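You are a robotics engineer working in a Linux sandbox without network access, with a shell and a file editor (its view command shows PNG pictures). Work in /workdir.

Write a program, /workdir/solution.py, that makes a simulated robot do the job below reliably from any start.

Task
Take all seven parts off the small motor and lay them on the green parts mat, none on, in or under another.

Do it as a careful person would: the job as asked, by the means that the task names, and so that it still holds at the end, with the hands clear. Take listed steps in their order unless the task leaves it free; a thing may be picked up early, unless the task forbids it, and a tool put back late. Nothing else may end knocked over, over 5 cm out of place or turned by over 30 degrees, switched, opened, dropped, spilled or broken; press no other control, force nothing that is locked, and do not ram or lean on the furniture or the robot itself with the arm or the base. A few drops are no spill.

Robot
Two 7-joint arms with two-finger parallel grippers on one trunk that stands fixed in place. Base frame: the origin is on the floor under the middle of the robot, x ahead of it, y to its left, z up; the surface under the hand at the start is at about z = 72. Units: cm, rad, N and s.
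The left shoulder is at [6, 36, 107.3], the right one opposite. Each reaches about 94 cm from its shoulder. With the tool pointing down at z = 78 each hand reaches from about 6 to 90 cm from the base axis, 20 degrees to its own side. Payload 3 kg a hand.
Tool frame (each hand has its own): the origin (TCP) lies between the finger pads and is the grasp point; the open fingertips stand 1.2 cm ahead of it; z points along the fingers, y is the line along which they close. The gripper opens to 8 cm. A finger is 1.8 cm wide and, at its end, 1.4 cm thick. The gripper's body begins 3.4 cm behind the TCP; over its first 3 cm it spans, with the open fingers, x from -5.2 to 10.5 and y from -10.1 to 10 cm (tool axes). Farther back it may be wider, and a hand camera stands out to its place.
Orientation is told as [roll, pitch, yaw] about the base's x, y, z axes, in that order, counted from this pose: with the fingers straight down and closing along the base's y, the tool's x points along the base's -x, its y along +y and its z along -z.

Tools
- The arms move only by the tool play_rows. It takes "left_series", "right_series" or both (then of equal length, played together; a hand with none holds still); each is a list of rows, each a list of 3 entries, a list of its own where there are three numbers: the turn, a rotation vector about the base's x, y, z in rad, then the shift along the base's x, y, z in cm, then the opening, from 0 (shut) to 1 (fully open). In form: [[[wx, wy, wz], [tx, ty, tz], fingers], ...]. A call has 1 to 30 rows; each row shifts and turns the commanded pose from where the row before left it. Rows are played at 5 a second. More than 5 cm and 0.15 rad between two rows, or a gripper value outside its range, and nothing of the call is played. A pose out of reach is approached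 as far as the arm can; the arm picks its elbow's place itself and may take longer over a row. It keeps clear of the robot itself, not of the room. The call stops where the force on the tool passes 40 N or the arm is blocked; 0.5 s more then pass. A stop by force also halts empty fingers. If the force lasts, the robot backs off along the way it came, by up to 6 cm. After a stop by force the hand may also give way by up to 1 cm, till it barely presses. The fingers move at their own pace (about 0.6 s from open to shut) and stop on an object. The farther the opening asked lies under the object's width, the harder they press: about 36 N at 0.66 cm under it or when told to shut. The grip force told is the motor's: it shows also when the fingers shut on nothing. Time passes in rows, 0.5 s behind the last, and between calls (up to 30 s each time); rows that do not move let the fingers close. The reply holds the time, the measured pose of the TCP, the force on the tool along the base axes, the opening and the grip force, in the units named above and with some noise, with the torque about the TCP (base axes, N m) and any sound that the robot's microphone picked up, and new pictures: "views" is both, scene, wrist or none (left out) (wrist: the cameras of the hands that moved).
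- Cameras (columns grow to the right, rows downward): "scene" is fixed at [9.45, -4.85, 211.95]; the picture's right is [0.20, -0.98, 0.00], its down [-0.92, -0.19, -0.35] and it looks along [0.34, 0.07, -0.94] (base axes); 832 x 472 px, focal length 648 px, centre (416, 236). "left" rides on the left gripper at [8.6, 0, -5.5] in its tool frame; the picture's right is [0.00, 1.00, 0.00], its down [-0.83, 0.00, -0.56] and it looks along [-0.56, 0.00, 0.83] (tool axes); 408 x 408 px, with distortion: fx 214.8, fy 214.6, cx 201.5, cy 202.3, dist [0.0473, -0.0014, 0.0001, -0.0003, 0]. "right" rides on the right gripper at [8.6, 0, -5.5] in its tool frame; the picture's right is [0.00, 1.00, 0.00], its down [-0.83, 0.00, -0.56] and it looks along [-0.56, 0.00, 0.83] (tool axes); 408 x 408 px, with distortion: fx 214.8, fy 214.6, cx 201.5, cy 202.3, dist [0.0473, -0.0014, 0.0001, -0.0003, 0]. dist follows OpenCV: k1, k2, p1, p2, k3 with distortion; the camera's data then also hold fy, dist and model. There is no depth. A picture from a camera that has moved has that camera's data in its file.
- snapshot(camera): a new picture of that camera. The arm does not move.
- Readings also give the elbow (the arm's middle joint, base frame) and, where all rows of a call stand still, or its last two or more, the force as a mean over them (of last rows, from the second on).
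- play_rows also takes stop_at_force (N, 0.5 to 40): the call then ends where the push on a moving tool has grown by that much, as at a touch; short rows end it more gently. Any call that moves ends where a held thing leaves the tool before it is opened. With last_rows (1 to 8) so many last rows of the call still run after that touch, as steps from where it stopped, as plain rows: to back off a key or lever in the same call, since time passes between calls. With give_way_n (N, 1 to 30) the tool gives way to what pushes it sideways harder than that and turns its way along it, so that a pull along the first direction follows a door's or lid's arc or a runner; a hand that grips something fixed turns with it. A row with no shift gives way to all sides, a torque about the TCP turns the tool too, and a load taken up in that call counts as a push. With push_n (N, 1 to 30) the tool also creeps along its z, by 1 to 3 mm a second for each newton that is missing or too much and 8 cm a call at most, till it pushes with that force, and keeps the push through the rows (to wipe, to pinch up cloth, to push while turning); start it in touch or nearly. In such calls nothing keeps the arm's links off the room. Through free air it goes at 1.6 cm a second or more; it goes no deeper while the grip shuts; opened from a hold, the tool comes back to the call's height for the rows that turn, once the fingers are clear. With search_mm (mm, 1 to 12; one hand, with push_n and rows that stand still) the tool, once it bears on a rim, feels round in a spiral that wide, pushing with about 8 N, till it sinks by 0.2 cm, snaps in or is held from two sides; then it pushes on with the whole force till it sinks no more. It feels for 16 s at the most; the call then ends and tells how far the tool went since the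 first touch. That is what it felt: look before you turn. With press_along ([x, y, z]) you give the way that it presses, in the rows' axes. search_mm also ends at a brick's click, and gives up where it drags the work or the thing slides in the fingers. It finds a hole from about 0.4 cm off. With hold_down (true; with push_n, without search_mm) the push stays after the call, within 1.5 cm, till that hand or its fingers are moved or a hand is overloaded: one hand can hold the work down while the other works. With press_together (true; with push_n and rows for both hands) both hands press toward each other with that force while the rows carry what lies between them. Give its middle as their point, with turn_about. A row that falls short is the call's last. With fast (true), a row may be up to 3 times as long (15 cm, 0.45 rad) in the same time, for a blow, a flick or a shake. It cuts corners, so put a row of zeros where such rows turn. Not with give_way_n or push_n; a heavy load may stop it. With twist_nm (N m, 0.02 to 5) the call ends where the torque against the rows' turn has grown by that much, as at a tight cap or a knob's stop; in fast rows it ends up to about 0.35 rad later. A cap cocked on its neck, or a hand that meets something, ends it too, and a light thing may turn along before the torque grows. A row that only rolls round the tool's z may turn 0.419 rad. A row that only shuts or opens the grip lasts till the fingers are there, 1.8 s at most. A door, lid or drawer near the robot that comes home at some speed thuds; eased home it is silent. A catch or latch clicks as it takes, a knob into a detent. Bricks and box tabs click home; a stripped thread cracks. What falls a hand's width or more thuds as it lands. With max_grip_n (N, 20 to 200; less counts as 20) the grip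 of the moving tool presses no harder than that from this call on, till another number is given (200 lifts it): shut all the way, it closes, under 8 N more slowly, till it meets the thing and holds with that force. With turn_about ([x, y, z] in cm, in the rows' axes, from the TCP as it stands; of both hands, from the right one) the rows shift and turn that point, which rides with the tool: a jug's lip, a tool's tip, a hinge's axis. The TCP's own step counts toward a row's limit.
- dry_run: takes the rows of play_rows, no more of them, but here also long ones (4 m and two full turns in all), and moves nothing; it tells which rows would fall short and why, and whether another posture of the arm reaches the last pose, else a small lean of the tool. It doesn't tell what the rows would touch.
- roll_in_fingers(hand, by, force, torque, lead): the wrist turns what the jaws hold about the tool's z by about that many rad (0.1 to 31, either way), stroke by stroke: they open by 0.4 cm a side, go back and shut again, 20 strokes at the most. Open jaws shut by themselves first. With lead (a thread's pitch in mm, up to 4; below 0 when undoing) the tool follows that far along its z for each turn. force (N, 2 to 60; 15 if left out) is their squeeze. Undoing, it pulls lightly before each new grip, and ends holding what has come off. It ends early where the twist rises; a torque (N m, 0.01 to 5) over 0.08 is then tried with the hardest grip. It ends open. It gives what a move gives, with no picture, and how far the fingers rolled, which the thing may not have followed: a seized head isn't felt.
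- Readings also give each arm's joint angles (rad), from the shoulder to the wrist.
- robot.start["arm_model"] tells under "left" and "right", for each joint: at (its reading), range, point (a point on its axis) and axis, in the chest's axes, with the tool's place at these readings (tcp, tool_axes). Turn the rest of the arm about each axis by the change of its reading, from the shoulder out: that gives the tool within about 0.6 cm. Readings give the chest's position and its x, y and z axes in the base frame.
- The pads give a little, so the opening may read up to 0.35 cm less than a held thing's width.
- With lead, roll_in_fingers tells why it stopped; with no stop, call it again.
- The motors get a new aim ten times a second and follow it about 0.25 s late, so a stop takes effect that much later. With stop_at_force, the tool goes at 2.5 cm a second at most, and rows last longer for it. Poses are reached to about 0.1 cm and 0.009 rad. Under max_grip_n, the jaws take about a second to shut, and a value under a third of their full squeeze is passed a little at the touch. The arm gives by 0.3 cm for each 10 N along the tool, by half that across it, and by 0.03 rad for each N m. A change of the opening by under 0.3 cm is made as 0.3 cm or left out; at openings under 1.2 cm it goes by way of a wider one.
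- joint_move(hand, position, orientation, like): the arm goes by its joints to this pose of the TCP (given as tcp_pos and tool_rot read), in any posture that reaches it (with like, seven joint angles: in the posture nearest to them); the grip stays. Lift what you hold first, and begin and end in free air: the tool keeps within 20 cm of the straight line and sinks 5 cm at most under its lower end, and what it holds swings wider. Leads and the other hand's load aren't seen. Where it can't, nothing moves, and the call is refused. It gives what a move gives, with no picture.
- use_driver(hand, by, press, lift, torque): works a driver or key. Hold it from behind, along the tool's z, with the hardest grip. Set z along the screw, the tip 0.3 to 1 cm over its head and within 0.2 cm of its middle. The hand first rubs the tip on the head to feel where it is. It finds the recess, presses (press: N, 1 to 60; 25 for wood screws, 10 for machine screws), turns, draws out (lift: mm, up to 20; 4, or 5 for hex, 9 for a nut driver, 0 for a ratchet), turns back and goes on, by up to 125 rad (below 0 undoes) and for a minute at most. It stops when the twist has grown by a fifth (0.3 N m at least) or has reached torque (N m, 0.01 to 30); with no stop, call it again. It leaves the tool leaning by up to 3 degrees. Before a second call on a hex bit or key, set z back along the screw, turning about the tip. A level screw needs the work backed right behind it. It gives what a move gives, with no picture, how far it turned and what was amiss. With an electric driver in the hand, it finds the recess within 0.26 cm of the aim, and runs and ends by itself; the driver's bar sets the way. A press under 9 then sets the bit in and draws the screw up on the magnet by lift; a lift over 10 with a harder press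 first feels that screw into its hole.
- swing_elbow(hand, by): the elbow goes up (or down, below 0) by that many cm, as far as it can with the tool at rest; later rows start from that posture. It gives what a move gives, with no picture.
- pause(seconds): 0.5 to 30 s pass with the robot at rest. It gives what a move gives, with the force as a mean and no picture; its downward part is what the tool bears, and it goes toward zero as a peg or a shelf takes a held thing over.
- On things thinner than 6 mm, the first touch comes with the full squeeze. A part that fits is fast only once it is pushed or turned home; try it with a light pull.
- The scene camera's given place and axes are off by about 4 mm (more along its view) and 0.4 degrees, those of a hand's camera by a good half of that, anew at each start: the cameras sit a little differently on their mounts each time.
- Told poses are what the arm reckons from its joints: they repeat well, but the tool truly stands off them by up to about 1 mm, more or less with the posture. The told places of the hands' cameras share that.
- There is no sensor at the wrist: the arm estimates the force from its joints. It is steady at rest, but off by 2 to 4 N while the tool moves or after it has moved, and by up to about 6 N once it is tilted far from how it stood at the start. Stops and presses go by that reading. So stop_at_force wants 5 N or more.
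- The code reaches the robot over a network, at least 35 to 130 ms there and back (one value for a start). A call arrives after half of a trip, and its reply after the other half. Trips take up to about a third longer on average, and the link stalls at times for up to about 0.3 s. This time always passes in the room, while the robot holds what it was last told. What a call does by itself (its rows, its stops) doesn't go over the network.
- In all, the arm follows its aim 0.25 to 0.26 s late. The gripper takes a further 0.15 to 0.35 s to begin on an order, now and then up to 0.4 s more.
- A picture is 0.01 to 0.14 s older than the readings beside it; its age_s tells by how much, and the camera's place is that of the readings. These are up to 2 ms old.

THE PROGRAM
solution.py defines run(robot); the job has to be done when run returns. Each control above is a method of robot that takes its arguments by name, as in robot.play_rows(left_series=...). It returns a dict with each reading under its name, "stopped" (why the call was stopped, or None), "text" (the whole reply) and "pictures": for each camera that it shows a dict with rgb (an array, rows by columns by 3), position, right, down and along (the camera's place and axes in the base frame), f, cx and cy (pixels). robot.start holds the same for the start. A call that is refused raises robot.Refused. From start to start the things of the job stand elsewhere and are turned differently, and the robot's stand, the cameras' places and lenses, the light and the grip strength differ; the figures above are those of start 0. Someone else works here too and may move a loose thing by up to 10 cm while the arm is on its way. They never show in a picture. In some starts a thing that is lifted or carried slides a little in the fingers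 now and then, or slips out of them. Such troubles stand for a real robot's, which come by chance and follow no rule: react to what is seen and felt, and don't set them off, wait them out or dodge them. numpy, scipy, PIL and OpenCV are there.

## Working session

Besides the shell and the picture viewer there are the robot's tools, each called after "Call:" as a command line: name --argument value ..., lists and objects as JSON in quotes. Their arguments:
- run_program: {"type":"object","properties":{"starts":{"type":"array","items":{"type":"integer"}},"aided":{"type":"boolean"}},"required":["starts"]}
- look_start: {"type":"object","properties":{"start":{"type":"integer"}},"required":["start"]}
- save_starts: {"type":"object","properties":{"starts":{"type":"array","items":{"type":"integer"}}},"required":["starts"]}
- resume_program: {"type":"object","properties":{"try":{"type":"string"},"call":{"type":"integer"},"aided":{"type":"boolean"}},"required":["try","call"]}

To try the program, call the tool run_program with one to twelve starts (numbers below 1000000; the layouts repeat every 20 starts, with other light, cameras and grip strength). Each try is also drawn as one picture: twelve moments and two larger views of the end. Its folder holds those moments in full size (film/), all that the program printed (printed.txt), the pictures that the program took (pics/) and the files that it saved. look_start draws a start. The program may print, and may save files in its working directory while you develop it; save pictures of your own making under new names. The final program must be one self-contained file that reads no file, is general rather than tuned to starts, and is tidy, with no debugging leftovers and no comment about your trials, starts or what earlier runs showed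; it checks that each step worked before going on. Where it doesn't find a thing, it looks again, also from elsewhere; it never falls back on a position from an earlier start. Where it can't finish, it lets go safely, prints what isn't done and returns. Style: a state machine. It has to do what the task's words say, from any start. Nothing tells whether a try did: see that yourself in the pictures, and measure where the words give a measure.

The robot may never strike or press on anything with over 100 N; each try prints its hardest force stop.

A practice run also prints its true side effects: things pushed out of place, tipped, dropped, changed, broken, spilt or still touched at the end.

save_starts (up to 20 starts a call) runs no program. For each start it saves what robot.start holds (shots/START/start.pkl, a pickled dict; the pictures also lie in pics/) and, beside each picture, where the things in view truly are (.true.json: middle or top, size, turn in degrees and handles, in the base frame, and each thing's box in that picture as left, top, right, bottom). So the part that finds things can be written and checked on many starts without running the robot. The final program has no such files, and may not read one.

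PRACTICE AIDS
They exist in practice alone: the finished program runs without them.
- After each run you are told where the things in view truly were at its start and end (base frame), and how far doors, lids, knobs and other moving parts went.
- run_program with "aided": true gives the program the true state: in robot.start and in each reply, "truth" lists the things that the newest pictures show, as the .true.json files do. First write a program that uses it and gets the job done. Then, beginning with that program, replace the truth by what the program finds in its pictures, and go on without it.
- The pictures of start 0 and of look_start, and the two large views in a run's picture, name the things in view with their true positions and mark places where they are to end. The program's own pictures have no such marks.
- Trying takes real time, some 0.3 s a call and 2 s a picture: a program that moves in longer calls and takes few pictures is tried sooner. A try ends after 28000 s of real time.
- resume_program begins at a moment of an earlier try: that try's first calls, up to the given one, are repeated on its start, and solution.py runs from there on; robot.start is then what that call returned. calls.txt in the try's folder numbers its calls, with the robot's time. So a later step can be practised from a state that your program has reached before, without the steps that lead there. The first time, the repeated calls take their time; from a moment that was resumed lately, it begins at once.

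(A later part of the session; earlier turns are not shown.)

View /tmp/m0.png

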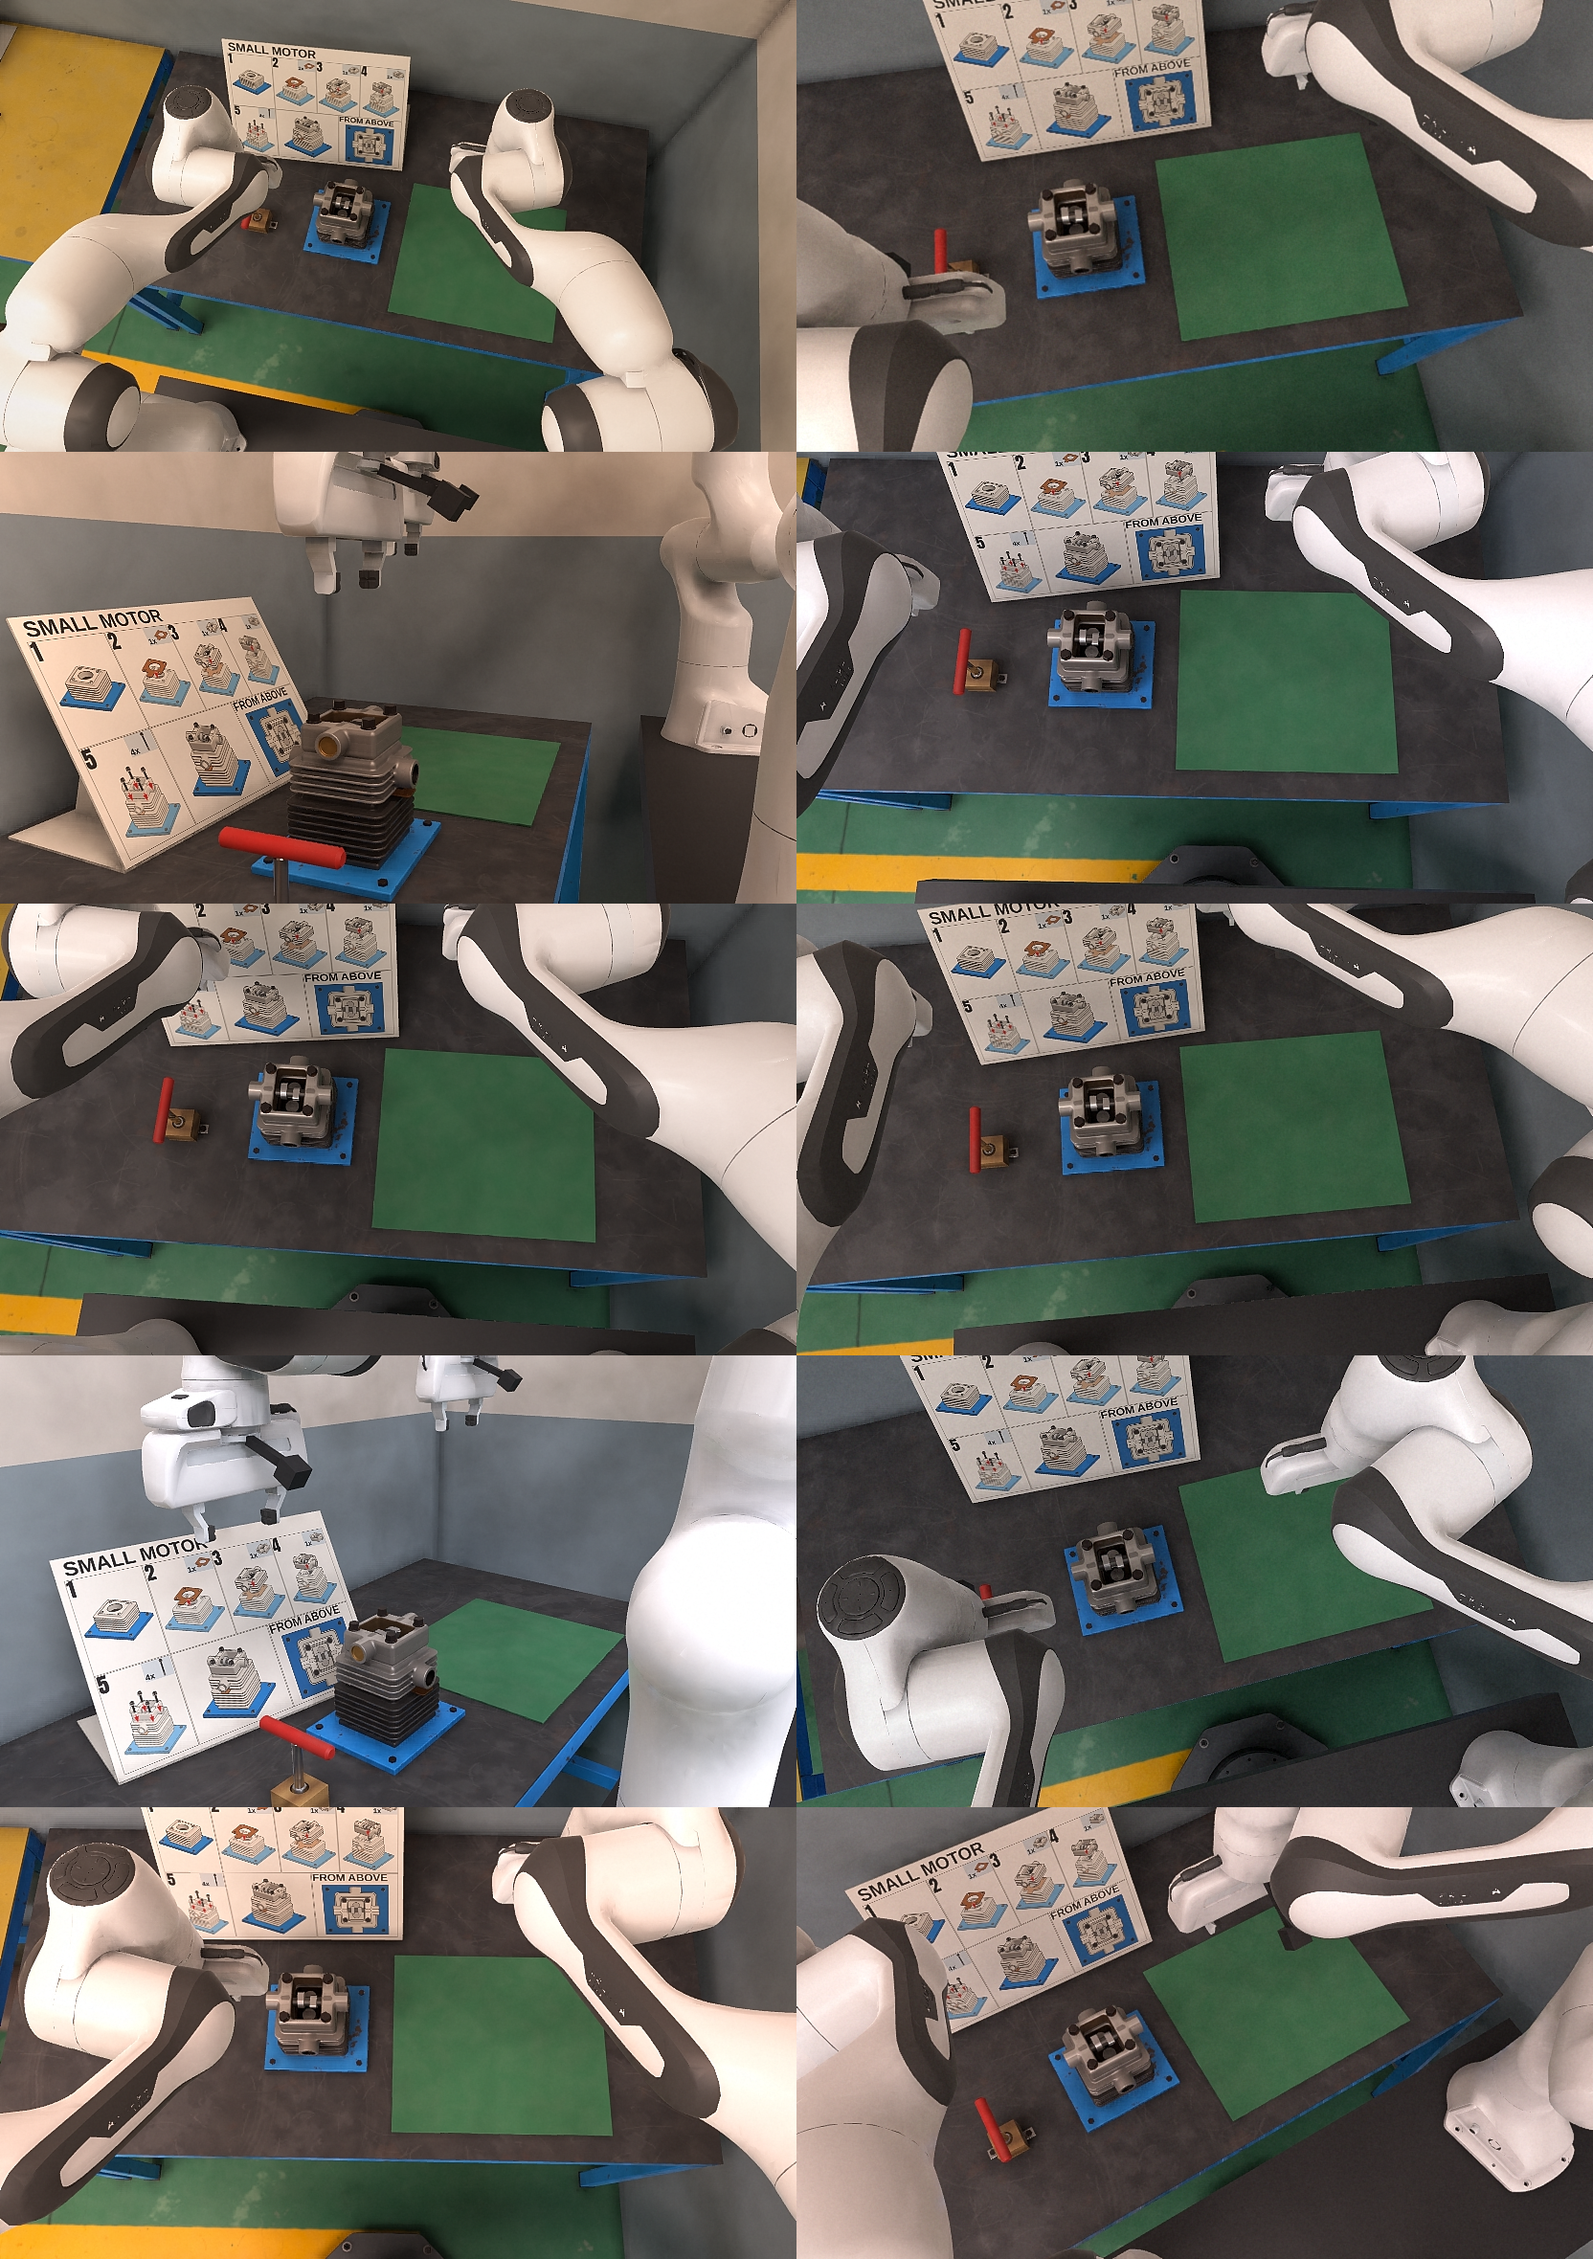

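View /tmp/m1.png

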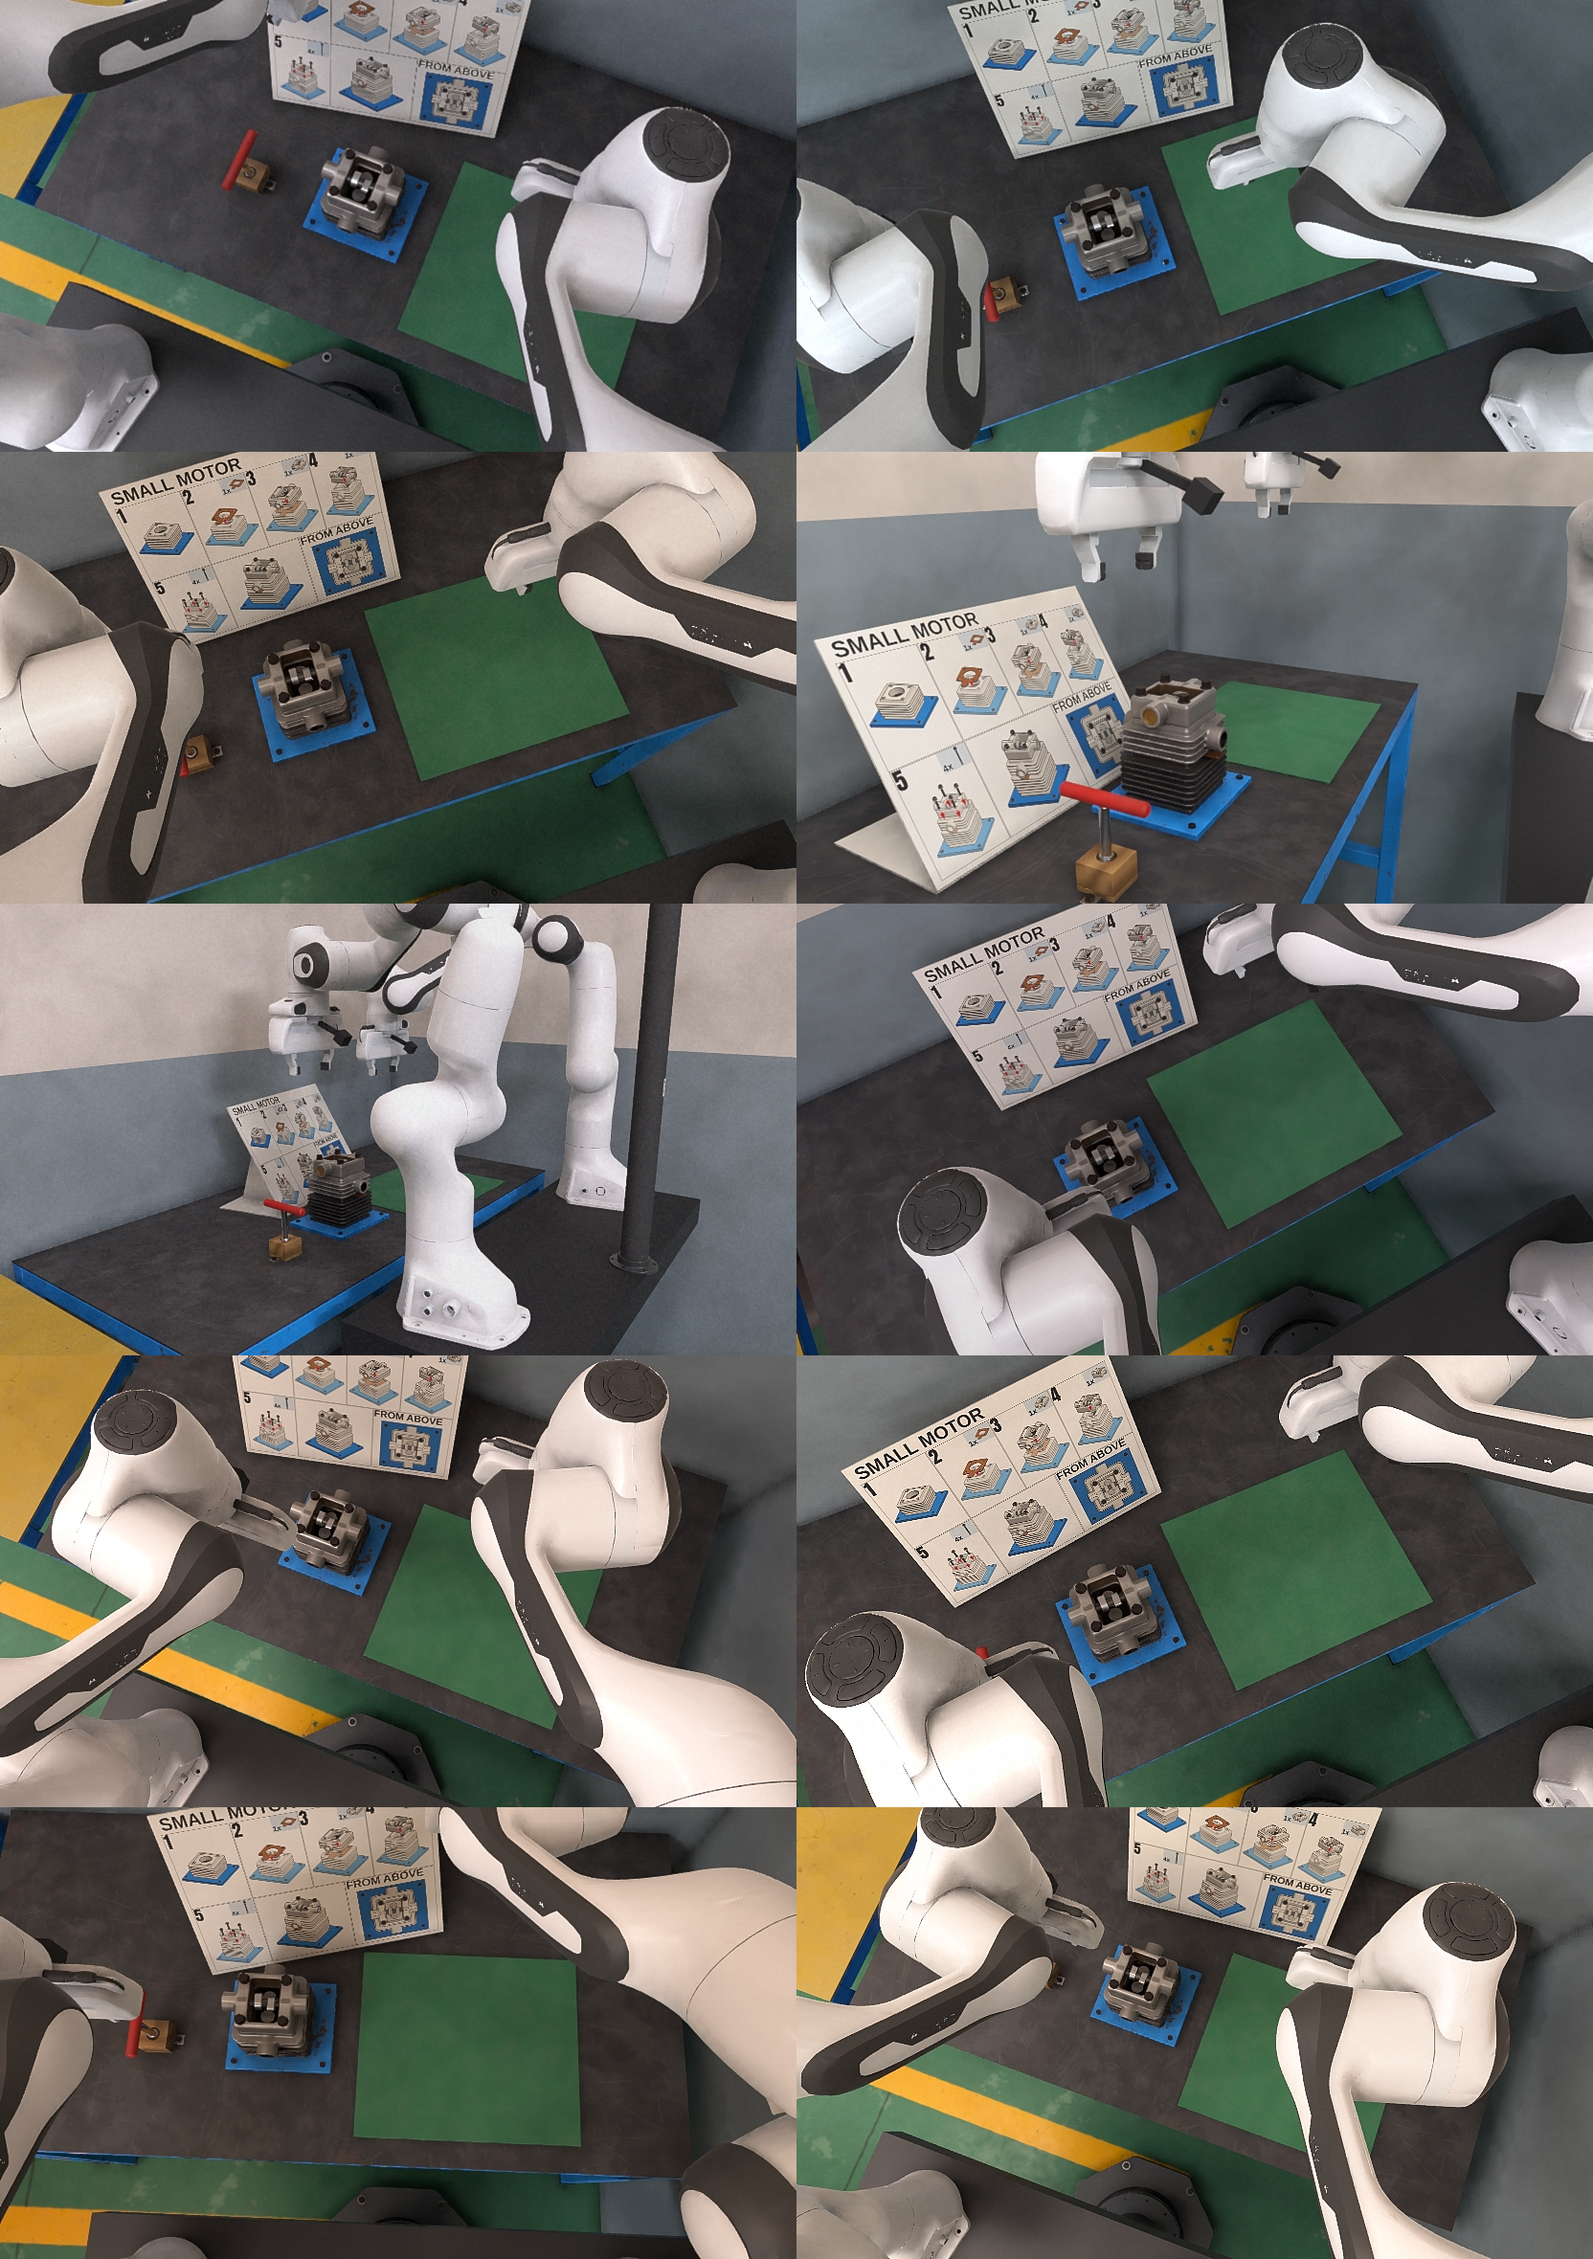

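```bash
cd /workdir; python3 -c "
from PIL import Image
a=Image.open('shots/2/pics/000_scene.png').crop((0,140,480,472)).resize((1440,996),Image.LANCZOS); a.save('/tmp/a.png')
a=Image.open('shots/3/pics/000_scene.png').crop((150,130,400,290)).resize((1250,800),Image.LANCZOS); a.save('/tmp/b.png')
"
```

```text
(no output)
```

View /tmp/a.png

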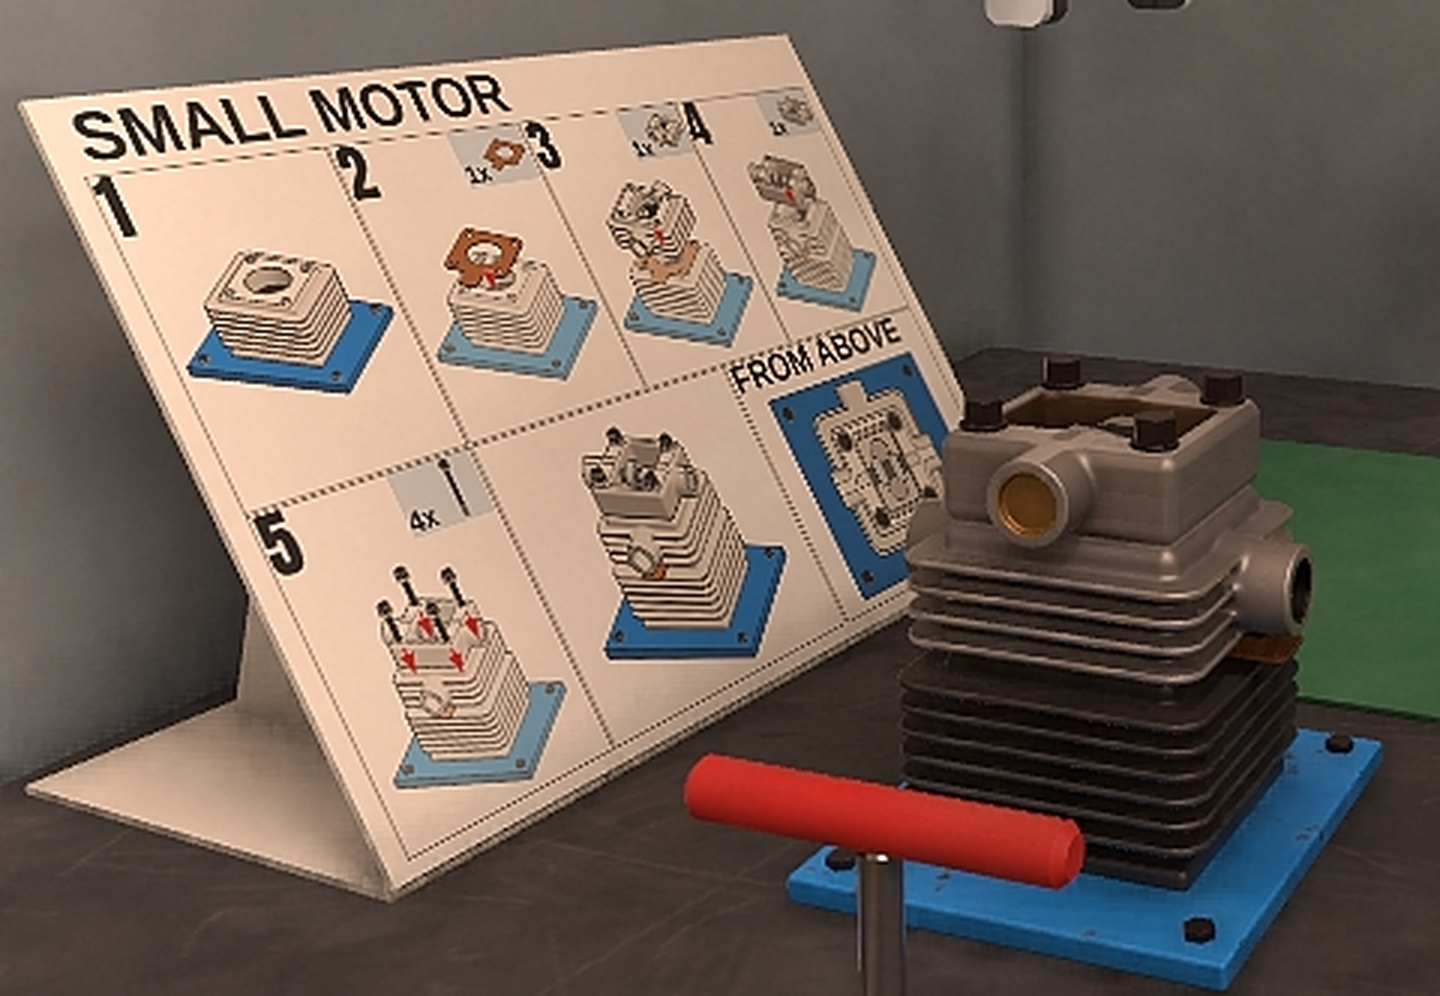

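View /tmp/b.png

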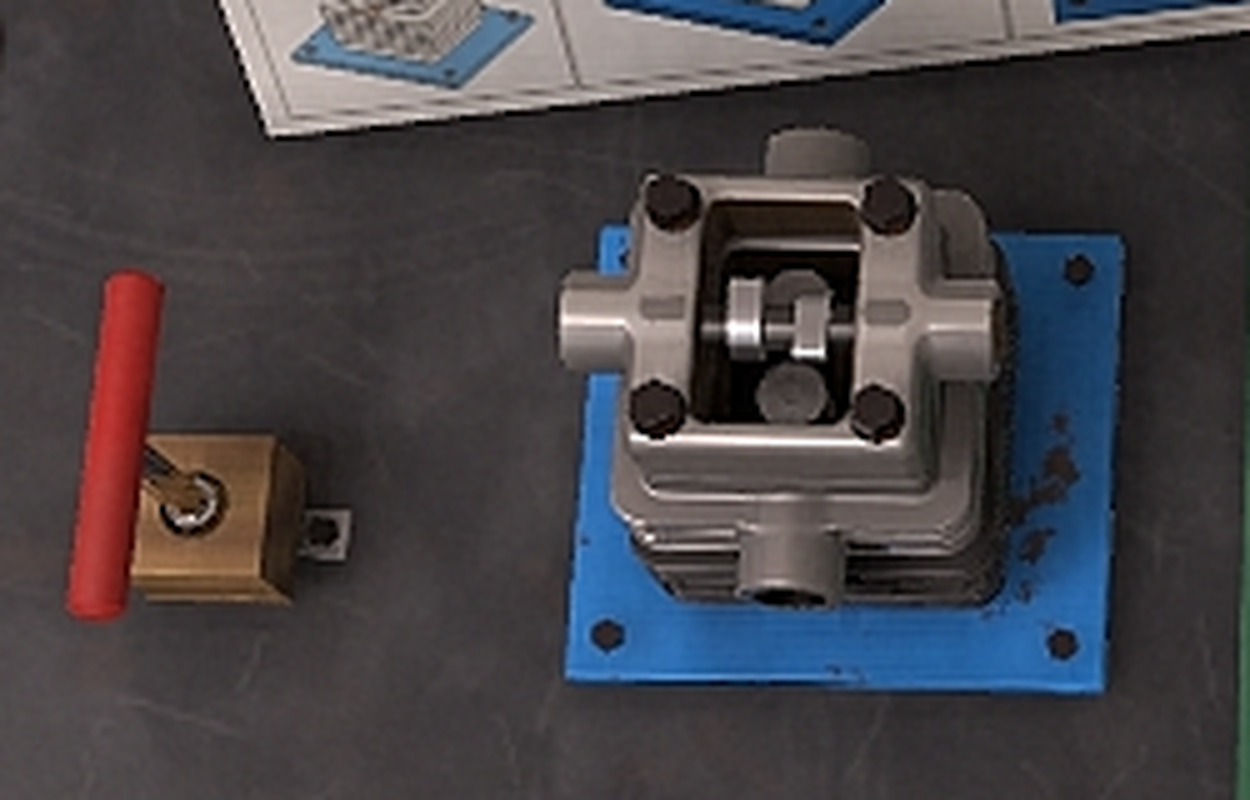

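```bash
mkdir -p /workdir/dev; cd /workdir/dev; cat > lib0.py <<'EOF'
import math, time, pickle
import numpy as np, cv2
from scipy.spatial.transform import Rotation as Rot
R0=np.diag([-1.,1.,-1.])
def ori(roll=0,pitch=0,yaw=0):
    return Rot.from_euler('xyz',[roll,pitch,yaw]).as_matrix()@R0
def rpy(R): return Rot.from_matrix(R@R0).as_euler('xyz')
class Arm:
    def __init__(s,bot,side):
        s.bot=bot; s.side=side; s.grip=1.0
    @property
    def p(s): return np.array(s.bot.last[s.side+'_tcp_pos'],float)
    @property
    def R(s): return ori(*s.bot.last[s.side+'_tool_rot'])
    @property
    def w(s): return s.bot.last[s.side+'_gripper_width']
    @property
    def F(s): return np.array(s.bot.last[s.side+'_ft_force'])
    @property
    def T(s): return np.array(s.bot.last[s.side+'_torque'])
    @property
    def q(s): return np.array(s.bot.last[s.side+'_joint angles'])
    def play(s,rows,**k):
        r=s.bot.call('play_rows',**{s.side+'_series':rows},**k); return r
    def rows(s,p=None,R=None,step=3.,turn=.14):
        d=np.zeros(3) if p is None else np.array(p,float)-s.p
        w=np.zeros(3) if R is None else Rot.from_matrix(R@s.R.T).as_rotvec()
        n=max(1,math.ceil(np.linalg.norm(d)/step),math.ceil(np.linalg.norm(w)/turn))
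        return [[list(w/n),list(d/n),s.grip] for _ in range(n)]
    def go(s,p=None,R=None,step=3.,turn=.14,grip=None,**k):
        if grip is not None: s.grip=grip
        rows=s.rows(p,R,step,turn)
        for i in range(0,len(rows),30):
            r=s.play(rows[i:i+30],**k)
            if r['stopped']: break
        return r
    def by(s,d,**k): return s.go(s.p+np.array(d,float),**k)
    def set(s,g,n=1,**k):
        s.grip=g; return s.play([[[0,0,0],[0,0,0],g]]*n,**k)
    def snap(s): return s.bot.call('snapshot',camera=s.side)['pictures'][s.side]
    def say(s,tag=''):
        print(f"[{s.bot.n}] t={s.bot.last['time_s']:.1f} {tag} {s.side} p={np.round(s.p,2)} rpy={np.round(rpy(s.R),3)} w={s.w} gf={s.bot.last[s.side+'_grasp_force']} F={s.F} T={s.T} stop={s.bot.stopped}")
class Bot:
    def __init__(s,robot):
        s.robot=robot; s.last=dict(robot.start); s.n=0; s.stopped=None
        s.L=Arm(s,'left'); s.Rt=Arm(s,'right'); s.truth={}
        s.note(robot.start)
    def note(s,r):
        t=r.get('truth')
        if t:
            t=t['things'] if isinstance(t,dict) else t
            new={}
            for o in t: new.setdefault(o['name'],[]).append(o)
            s.truth.update(new)
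    def call(s,name,**k):
        r=getattr(s.robot,name)(**k); s.n+=1
        s.last.update(r); s.stopped=r.get('stopped'); s.note(r)
        return r
EOF
cat > e1.py <<'EOF'
def run(robot):
    b=Bot(robot); L=b.L
    print(robot.start.get('truth'))
    M=np.array(b.truth['finned head'][0]['centre']); W=np.array(b.truth['tee socket wrench'][0]['centre'])
    b.Rt.go([45,-35,108]); 
    def view(target,dist,yaw,pitch):
        R=ori(0,pitch,yaw)
        al=R@np.array([-.5626,0,.8267]); cam=np.array(target)-dist*al
        p=cam-R@np.array([8.6,0,-5.5])
        L.go([L.p[0],L.p[1],max(L.p[2],100)])
        L.go([p[0],p[1],max(p[2],100)],R)
        r=L.go(p,R,views='wrist'); L.say(f'view {yaw} {pitch}'); print(L.q)
        return r
    r=view([M[0],M[1],88],20,0,0); print(r['text'])
    view([M[0],M[1],88],19,0,0.6)
    view([M[0],M[1],86],20,-1.57,0)
    view([M[0],M[1],86],20,1.57,0)
    view([W[0],W[1],80],20,1.57,0)
    view([W[0],W[1],80],20,0,0)
    view([W[0],W[1],80],20,-1.57,0)
    r=b.call('snapshot',camera='scene'); print(r['text']); print(r.keys())
EOF
cat lib0.py e1.py > ../solution.py
```

```text
(no output)
```

Call:
run_program --starts '[0]' --aided true

```text
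start 0: the program ran to its end; ended at 36 s after 23 calls; force stops 0; side effects: none; picture: runs/002_start0/film.png
truly, at the start (base frame, cm): green parts mat top [56.6, -15.5, 72.4], turned -90.0 degrees; copper head gasket middle [57.2, 17.0, 80.1], turned -90.0 degrees; finned head middle [58.6, 17.0, 82.4], turned -90.0 degrees; short cam housing middle [58.6, 17.0, 86.2], turned -90.0 degrees; black head bolt middle [55.4, 20.2, 84.0], turned -90.0 degrees; black head bolt middle [55.4, 13.8, 84.0], turned -90.0 degrees; black head bolt middle [61.8, 20.2, 84.0], turned -90.0 degrees; black head bolt middle [61.8, 13.8, 84.0], turned -90.0 degrees; tee socket wrench middle [55.6, 38.0, 78.0], turned 0.0 degrees; leaflet middle [83.5, 28.7, 85.3], turned -85.0 degrees
truly, at the end (base frame, cm): green parts mat top [56.6, -15.5, 72.4], turned -90.0 degrees; copper head gasket middle [57.2, 17.0, 80.1], turned -90.0 degrees; finned head middle [58.6, 17.0, 82.4], turned -90.0 degrees; short cam housing middle [58.6, 17.0, 86.2], turned -90.0 degrees; black head bolt middle [55.4, 20.2, 84.0], turned -90.0 degrees; black head bolt middle [55.4, 13.8, 84.0], turned -90.0 degrees; black head bolt middle [61.8, 20.2, 84.0], turned -90.0 degrees; black head bolt middle [61.8, 13.8, 84.0], turned -90.0 degrees; tee socket wrench middle [55.6, 38.0, 78.0], turned 0.0 degrees; leaflet middle [83.5, 28.7, 85.3], turned -85.0 degrees
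: -90.0, 'tilt': 0, 'foot_top_z': [79.1, 88.9]}, {'name': 'tee socket wrench', 'centre': [55.6, 38.0, 78.0], 'size': [11.0, 2.0, 10.9], 'yaw': 0.0, 'tilt': 0, 'foot_top_z': [72.6, 83.4]}, {'name': 'leaflet', 'centre': [83.5, 28.7, 85.3], 'size': [42.0, 19.3, 26.5], 'yaw': -85.0, 'tilt': 0, 'foot_top_z': [72.0, 98.5]}]
[4] t=5.9 view 0 0 left p=[55.84 17.04 99.05] rpy=[ 0.    -0.002  0.   ] w=8.0 gf=0.0 F=[ 0.5 -0.5  1. ] T=[-0.02  0.03  0.08] stop=None
[ 0.173  0.054  0.192  2.225 -0.014  0.86   0.374]
time_s: 5.9
left_tcp_pos: [55.84, 17.04, 99.05]
left_tool_rot: [0.0, -0.002, 0.0]
left_ft_force: [0.5, -0.5, 1.0]
left_torque: [-0.02, 0.03, 0.08]
left_gripper_width: 8.0
left_grasp_force: 0.0
left_joint angles: [0.173, 0.054, 0.192, 2.225, -0.014, 0.86, 0.374]
left_elbow: [15.4, 32.81, 138.4]
right_tcp_pos: [44.93, -34.94, 107.98]
right_tool_rot: [0.0, 0.0, 0.0]
right_ft_force: [2.1, 2.5, 0.9]
right_torque: [-0.15, 0.35, 0.13]
right_gripper_width: 8.0
right_grasp_force: 0.0
right_joint angles: [0.129, -0.496, -0.094, 2.543, -0.051, 1.093, 0.07]
right_elbow: [-1.61, -37.8, 139.01]
left joints allow a turn about the tool's z of: [4.014, -1.571]
chest position: [-0.01, -0.01, 107.3]
chest axes: [[1.0, 0.0, 0.0001], [0.0, 1.0, 0.0], [-0.0001, 0.0, 1.0]]
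[7] t=9.2 view 0 0.6 left p=[62.61 17.02 97.57] rpy=[ 0.     0.601 -0.002] w=8.0 gf=0.0 F=[ 0.9 -1.4  2.1] T=[ 0.18 -0.08  0.12] stop=None
[0.143 0.632 0.169 1.379 0.073 1.712 0.298]
[10] t=14.2 view -1.57 0 left p=[58.57 19.67 97.06] rpy=[ 0.002 -0.002 -1.567] w=8.0 gf=0.2 F=[0.1 0.9 1.4] T=[-0.2  -0.13  0.1 ] stop=None
[-0.023  0.138  0.328  2.18  -0.059  0.829 -1.227]
[13] t=21.2 view 1.57 0 left p=[58.58 14.32 97.02] rpy=[-0.002 -0.005  1.567] w=8.0 gf=0.1 F=[ 0.7 -0.4  0.8] T=[0.16 0.06 0.2 ] stop=None
[ 0.216  0.183  0.18   2.112 -0.051  0.85   1.993]
[16] t=25.3 view 1.57 0 left p=[55.57 35.35 91.08] rpy=[ 0.003 -0.002  1.566] w=8.0 gf=0.0 F=[0.  0.2 1.4] T=[-0.06 -0.11  0.18] stop=None
[ 1.700e-02  1.050e-01 -3.000e-03  2.405e+00 -2.000e-03  6.350e-01
  1.580e+00]
[19] t=30.9 view 0 0 left p=[52.85 38.04 91.  ] rpy=[ 0.001  0.005 -0.   ] w=8.0 gf=0.1 F=[ 1.3 -0.2  1.6] T=[-0.08  0.11  0.25] stop=None
[ 0.059  0.04  -0.103  2.494  0.005  0.613 -0.045]
[22] t=36.3 view -1.57 0 left p=[55.51 40.62 91.03] rpy=[ 0.002  0.002 -1.571] w=8.0 gf=0.0 F=[0.6 0.2 0.7] T=[-0.18 -0.04  0.19] stop=None
[ 0.099  0.108 -0.19   2.403  0.033  0.628 -1.686]
taken
dict_keys(['stopped', 'text', 'taken', 'truth', 'pictures'])
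```

```bash
cd /workdir; ls runs/002_start0 runs/002_start0/pics; cat runs/002_start0/calls.txt | cut -c1-200 | head -8; cat > dev/mont.py <<'EOF'
import sys
from PIL import Image, ImageDraw
# usage: mont.py out cols scale files...
out,cols,sc=sys.argv[1],int(sys.argv[2]),float(sys.argv[3]); fs=sys.argv[4:]
ims=[Image.open(f).convert('RGB') for f in fs]
w=int(max(i.width for i in ims)*sc); h=int(max(i.height for i in ims)*sc)
W=Image.new('RGB',(w*cols,h*((len(ims)+cols-1)//cols)))
for k,(i,f) in enumerate(zip(ims,fs)):
    i=i.resize((int(i.width*sc),int(i.height*sc)),Image.LANCZOS)
    ImageDraw.Draw(i).text((3,3),'/'.join(f.split('/')[-3::2]),fill=(255,255,0))
    W.paste(i,((k%cols)*w,(k//cols)*h))
W.save(out)
EOF
python3 dev/mont.py /tmp/a.png 2 2 $(ls runs/002_start0/pics/*left.png | sed -n 2,5p);  python3 dev/mont.py /tmp/b.png 3 1.4 $(ls runs/002_start0/pics/*left.png | sed -n 6,8p)
```

```text
runs/002_start0:
calls.txt
film
film.png
pics
printed.txt
solution.py

runs/002_start0/pics:
000_left.json
000_left.png
000_right.json
000_right.png
000_scene.json
000_scene.png
005_left.json
005_left.png
008_left.json
008_left.png
012_left.json
012_left.png
016_left.json
016_left.png
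019_left.json
019_left.png
023_left.json
023_left.png
027_left.json
027_left.png
029_scene.json
029_scene.png
1 2.4 s play_rows
2 3.2 s play_rows
3 5.1 s play_rows
4 5.9 s play_rows
5 6.7 s play_rows
6 8.4 s play_rows
7 9.2 s play_rows
8 10.0 s play_rows
```

View /tmp/a.png

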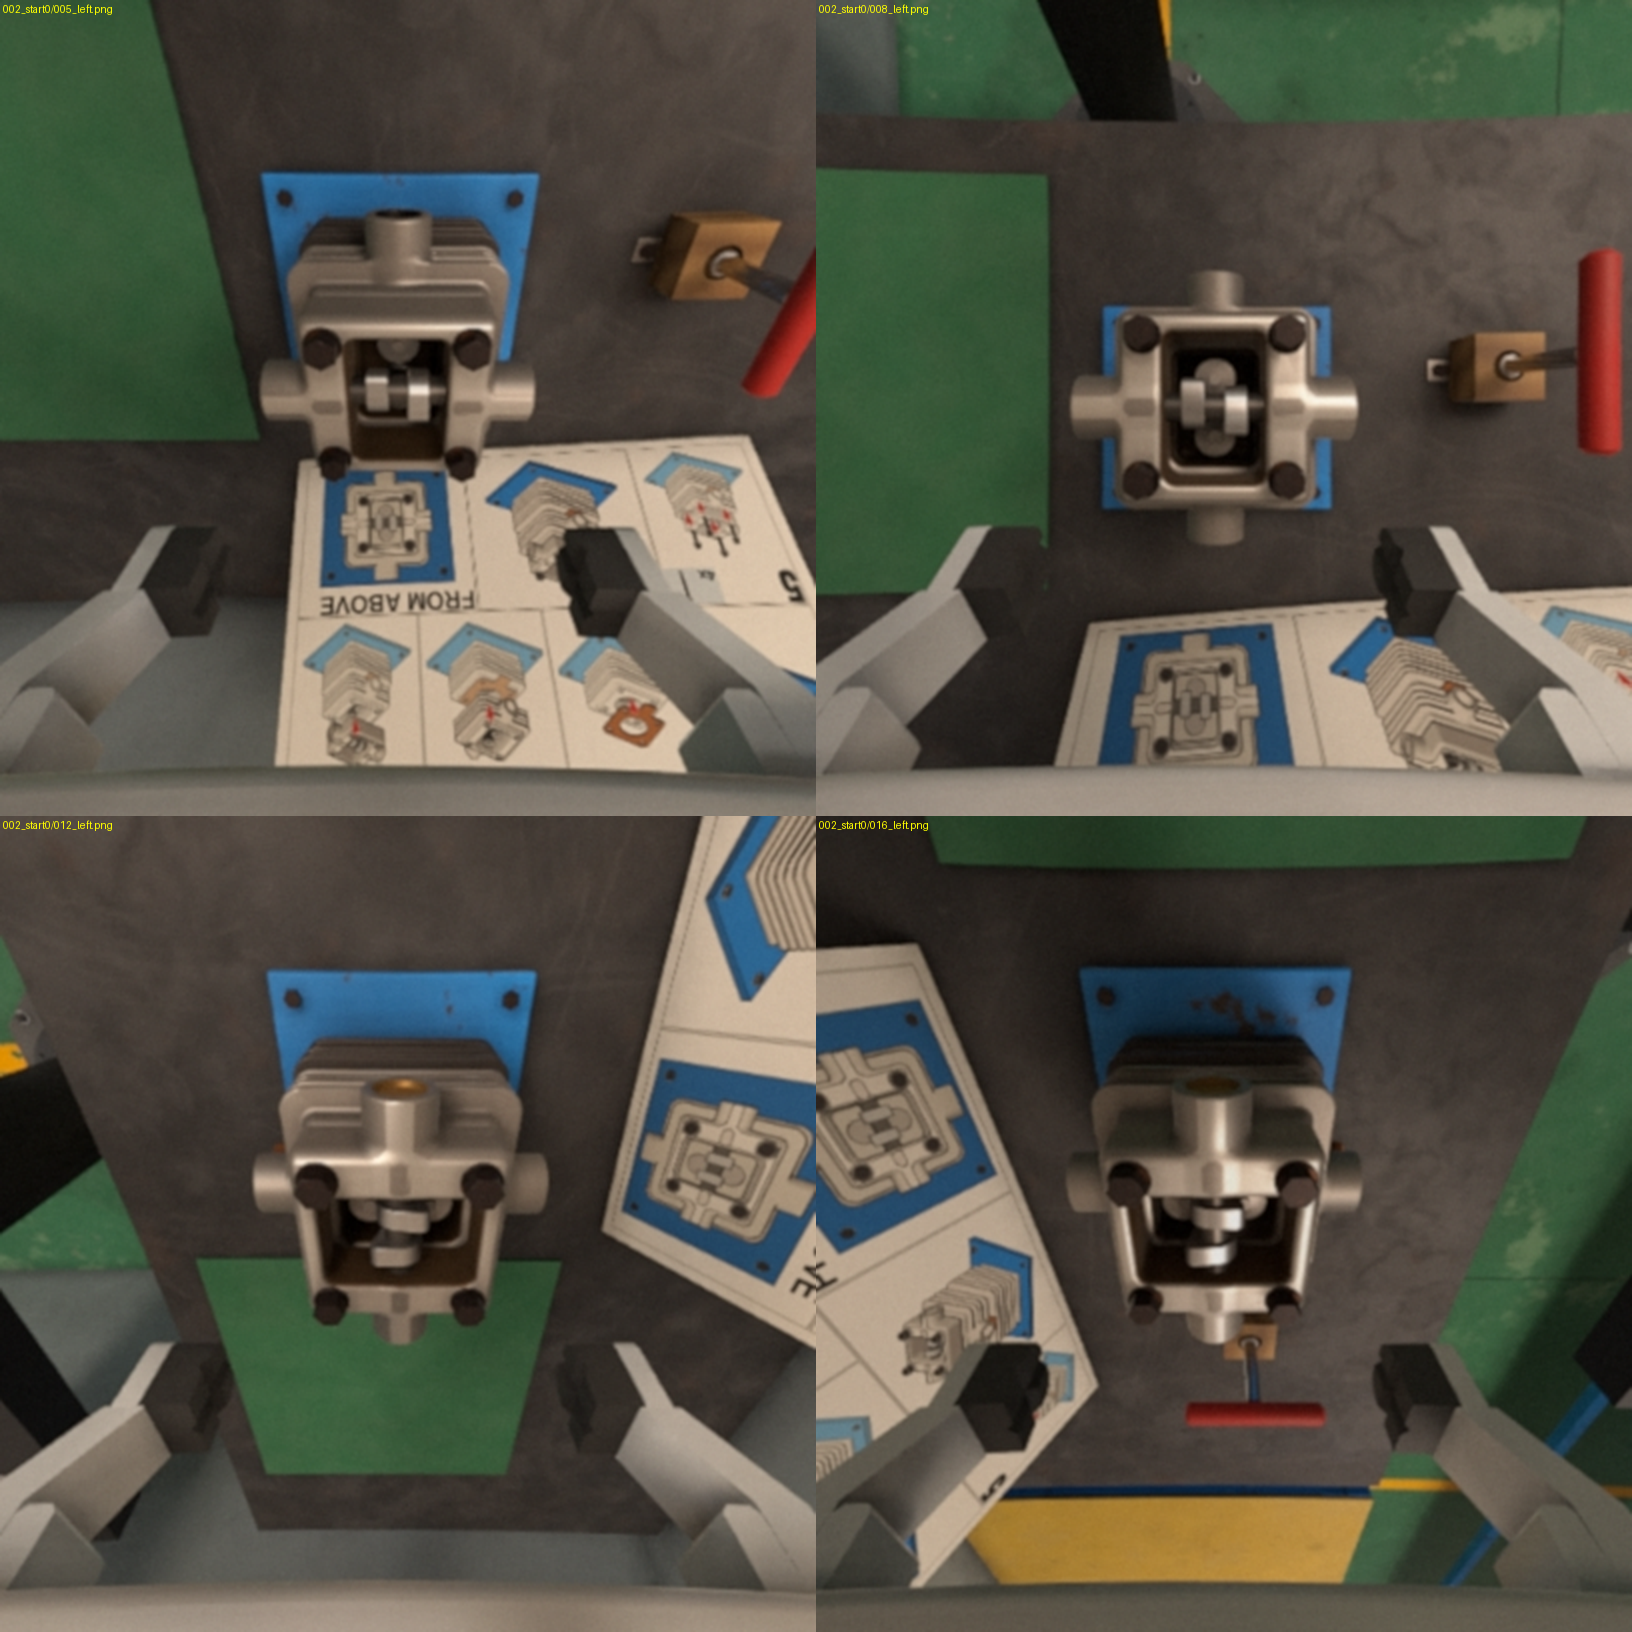

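```bash
cd /workdir; cat > dev/viz.py <<'EOF'
import json, numpy as np, cv2
from PIL import Image
def load(path):
    path=path.replace('.png','')
    d=json.load(open(path+'.json'))
    p={k:(np.array(v,float) if isinstance(v,list) else v) for k,v in d.items()}
    p['rgb']=np.array(Image.open(path+'.png').convert('RGB')); return p
def project(pic,P):
    P=np.asarray(P,float); d=P-pic['position']
    z=d@pic['along']; z=np.where(z>1e-3,z,1e-3)
    x=d@pic['right']/z; y=d@pic['down']/z
    if 'dist' in pic:
        k1,k2,p1,p2,k3=pic['dist']; r2=np.minimum(x*x+y*y,4); s=1+k1*r2+k2*r2**2+k3*r2**3
        x,y=x*s+2*p1*x*y+p2*(r2+2*x*x),y*s+p1*(r2+2*y*y)+2*p2*x*y
    return np.stack([pic['f']*x+pic['cx'],pic.get('fy',pic['f'])*y+pic['cy']],-1)
def plane(pic,o,u,v,half,res=50,grid=1,gain=1.0):
    # picture of plane through o: right=u, up=v
    if np.isscalar(half): half=(half,half)
    nx,ny=int(2*half[0]*res),int(2*half[1]*res)
    a,b=np.meshgrid((np.arange(nx)+.5)/res-half[0],half[1]-(np.arange(ny)+.5)/res)
    P=np.array(o,float)+a[...,None]*np.array(u,float)+b[...,None]*np.array(v,float)
    uv=project(pic,P).astype(np.float32)
    im=cv2.remap(pic['rgb'],uv[...,0],uv[...,1],cv2.INTER_CUBIC)
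    im=np.clip(255*(im/255.)**(1/gain),0,255).astype(np.uint8)
    if grid:
        ov=im.copy()
        for k in range(-int(half[0]),int(half[0])+1,grid):
            x=int((k+half[0])*res); cv2.line(ov,(x,0),(x,ny),(0,255,255) if k else (255,255,0),1)
        for k in range(-int(half[1]),int(half[1])+1,grid):
            y=int((half[1]-k)*res); cv2.line(ov,(0,y),(nx,y),(0,255,255) if k else (255,255,0),1)
        im=cv2.addWeighted(im,.7,ov,.3,0)
        for k in range(-int(half[0]),int(half[0])+1,grid):
            cv2.putText(im,str(k),(int((k+half[0])*res)+2,12),0,.4,(255,255,0),1)
        for k in range(-int(half[1]),int(half[1])+1,grid):
            cv2.putText(im,str(k),(2,int((half[1]-k)*res)-2),0,.4,(255,255,0),1)
    return im
def top(pic,c,half,**k): return plane(pic,c,[0,-1,0],[1,0,0],half,**k)
def save(ims,cols,path='/tmp/a.png'):
    h=max(i.shape[0] for i in ims); w=max(i.shape[1] for i in ims)
    W=np.zeros((h*((len(ims)+cols-1)//cols),w*cols,3),np.uint8)
    for k,i in enumerate(ims): W[(k//cols)*h:(k//cols)*h+i.shape[0],(k%cols)*w:(k%cols)*w+i.shape[1]]=i
    Image.fromarray(W).save(path)
EOF
cd dev; python3 -c "
from viz import *
D='../runs/002_start0/pics/'
save([top(load(D+'008_left'),[58.6,17,87.8],7.5,res=50,gain=1.4),top(load(D+'005_left'),[58.6,17,87.8],7.5,res=50,gain=1.4)],2)
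"
```

```text
(no output)
```

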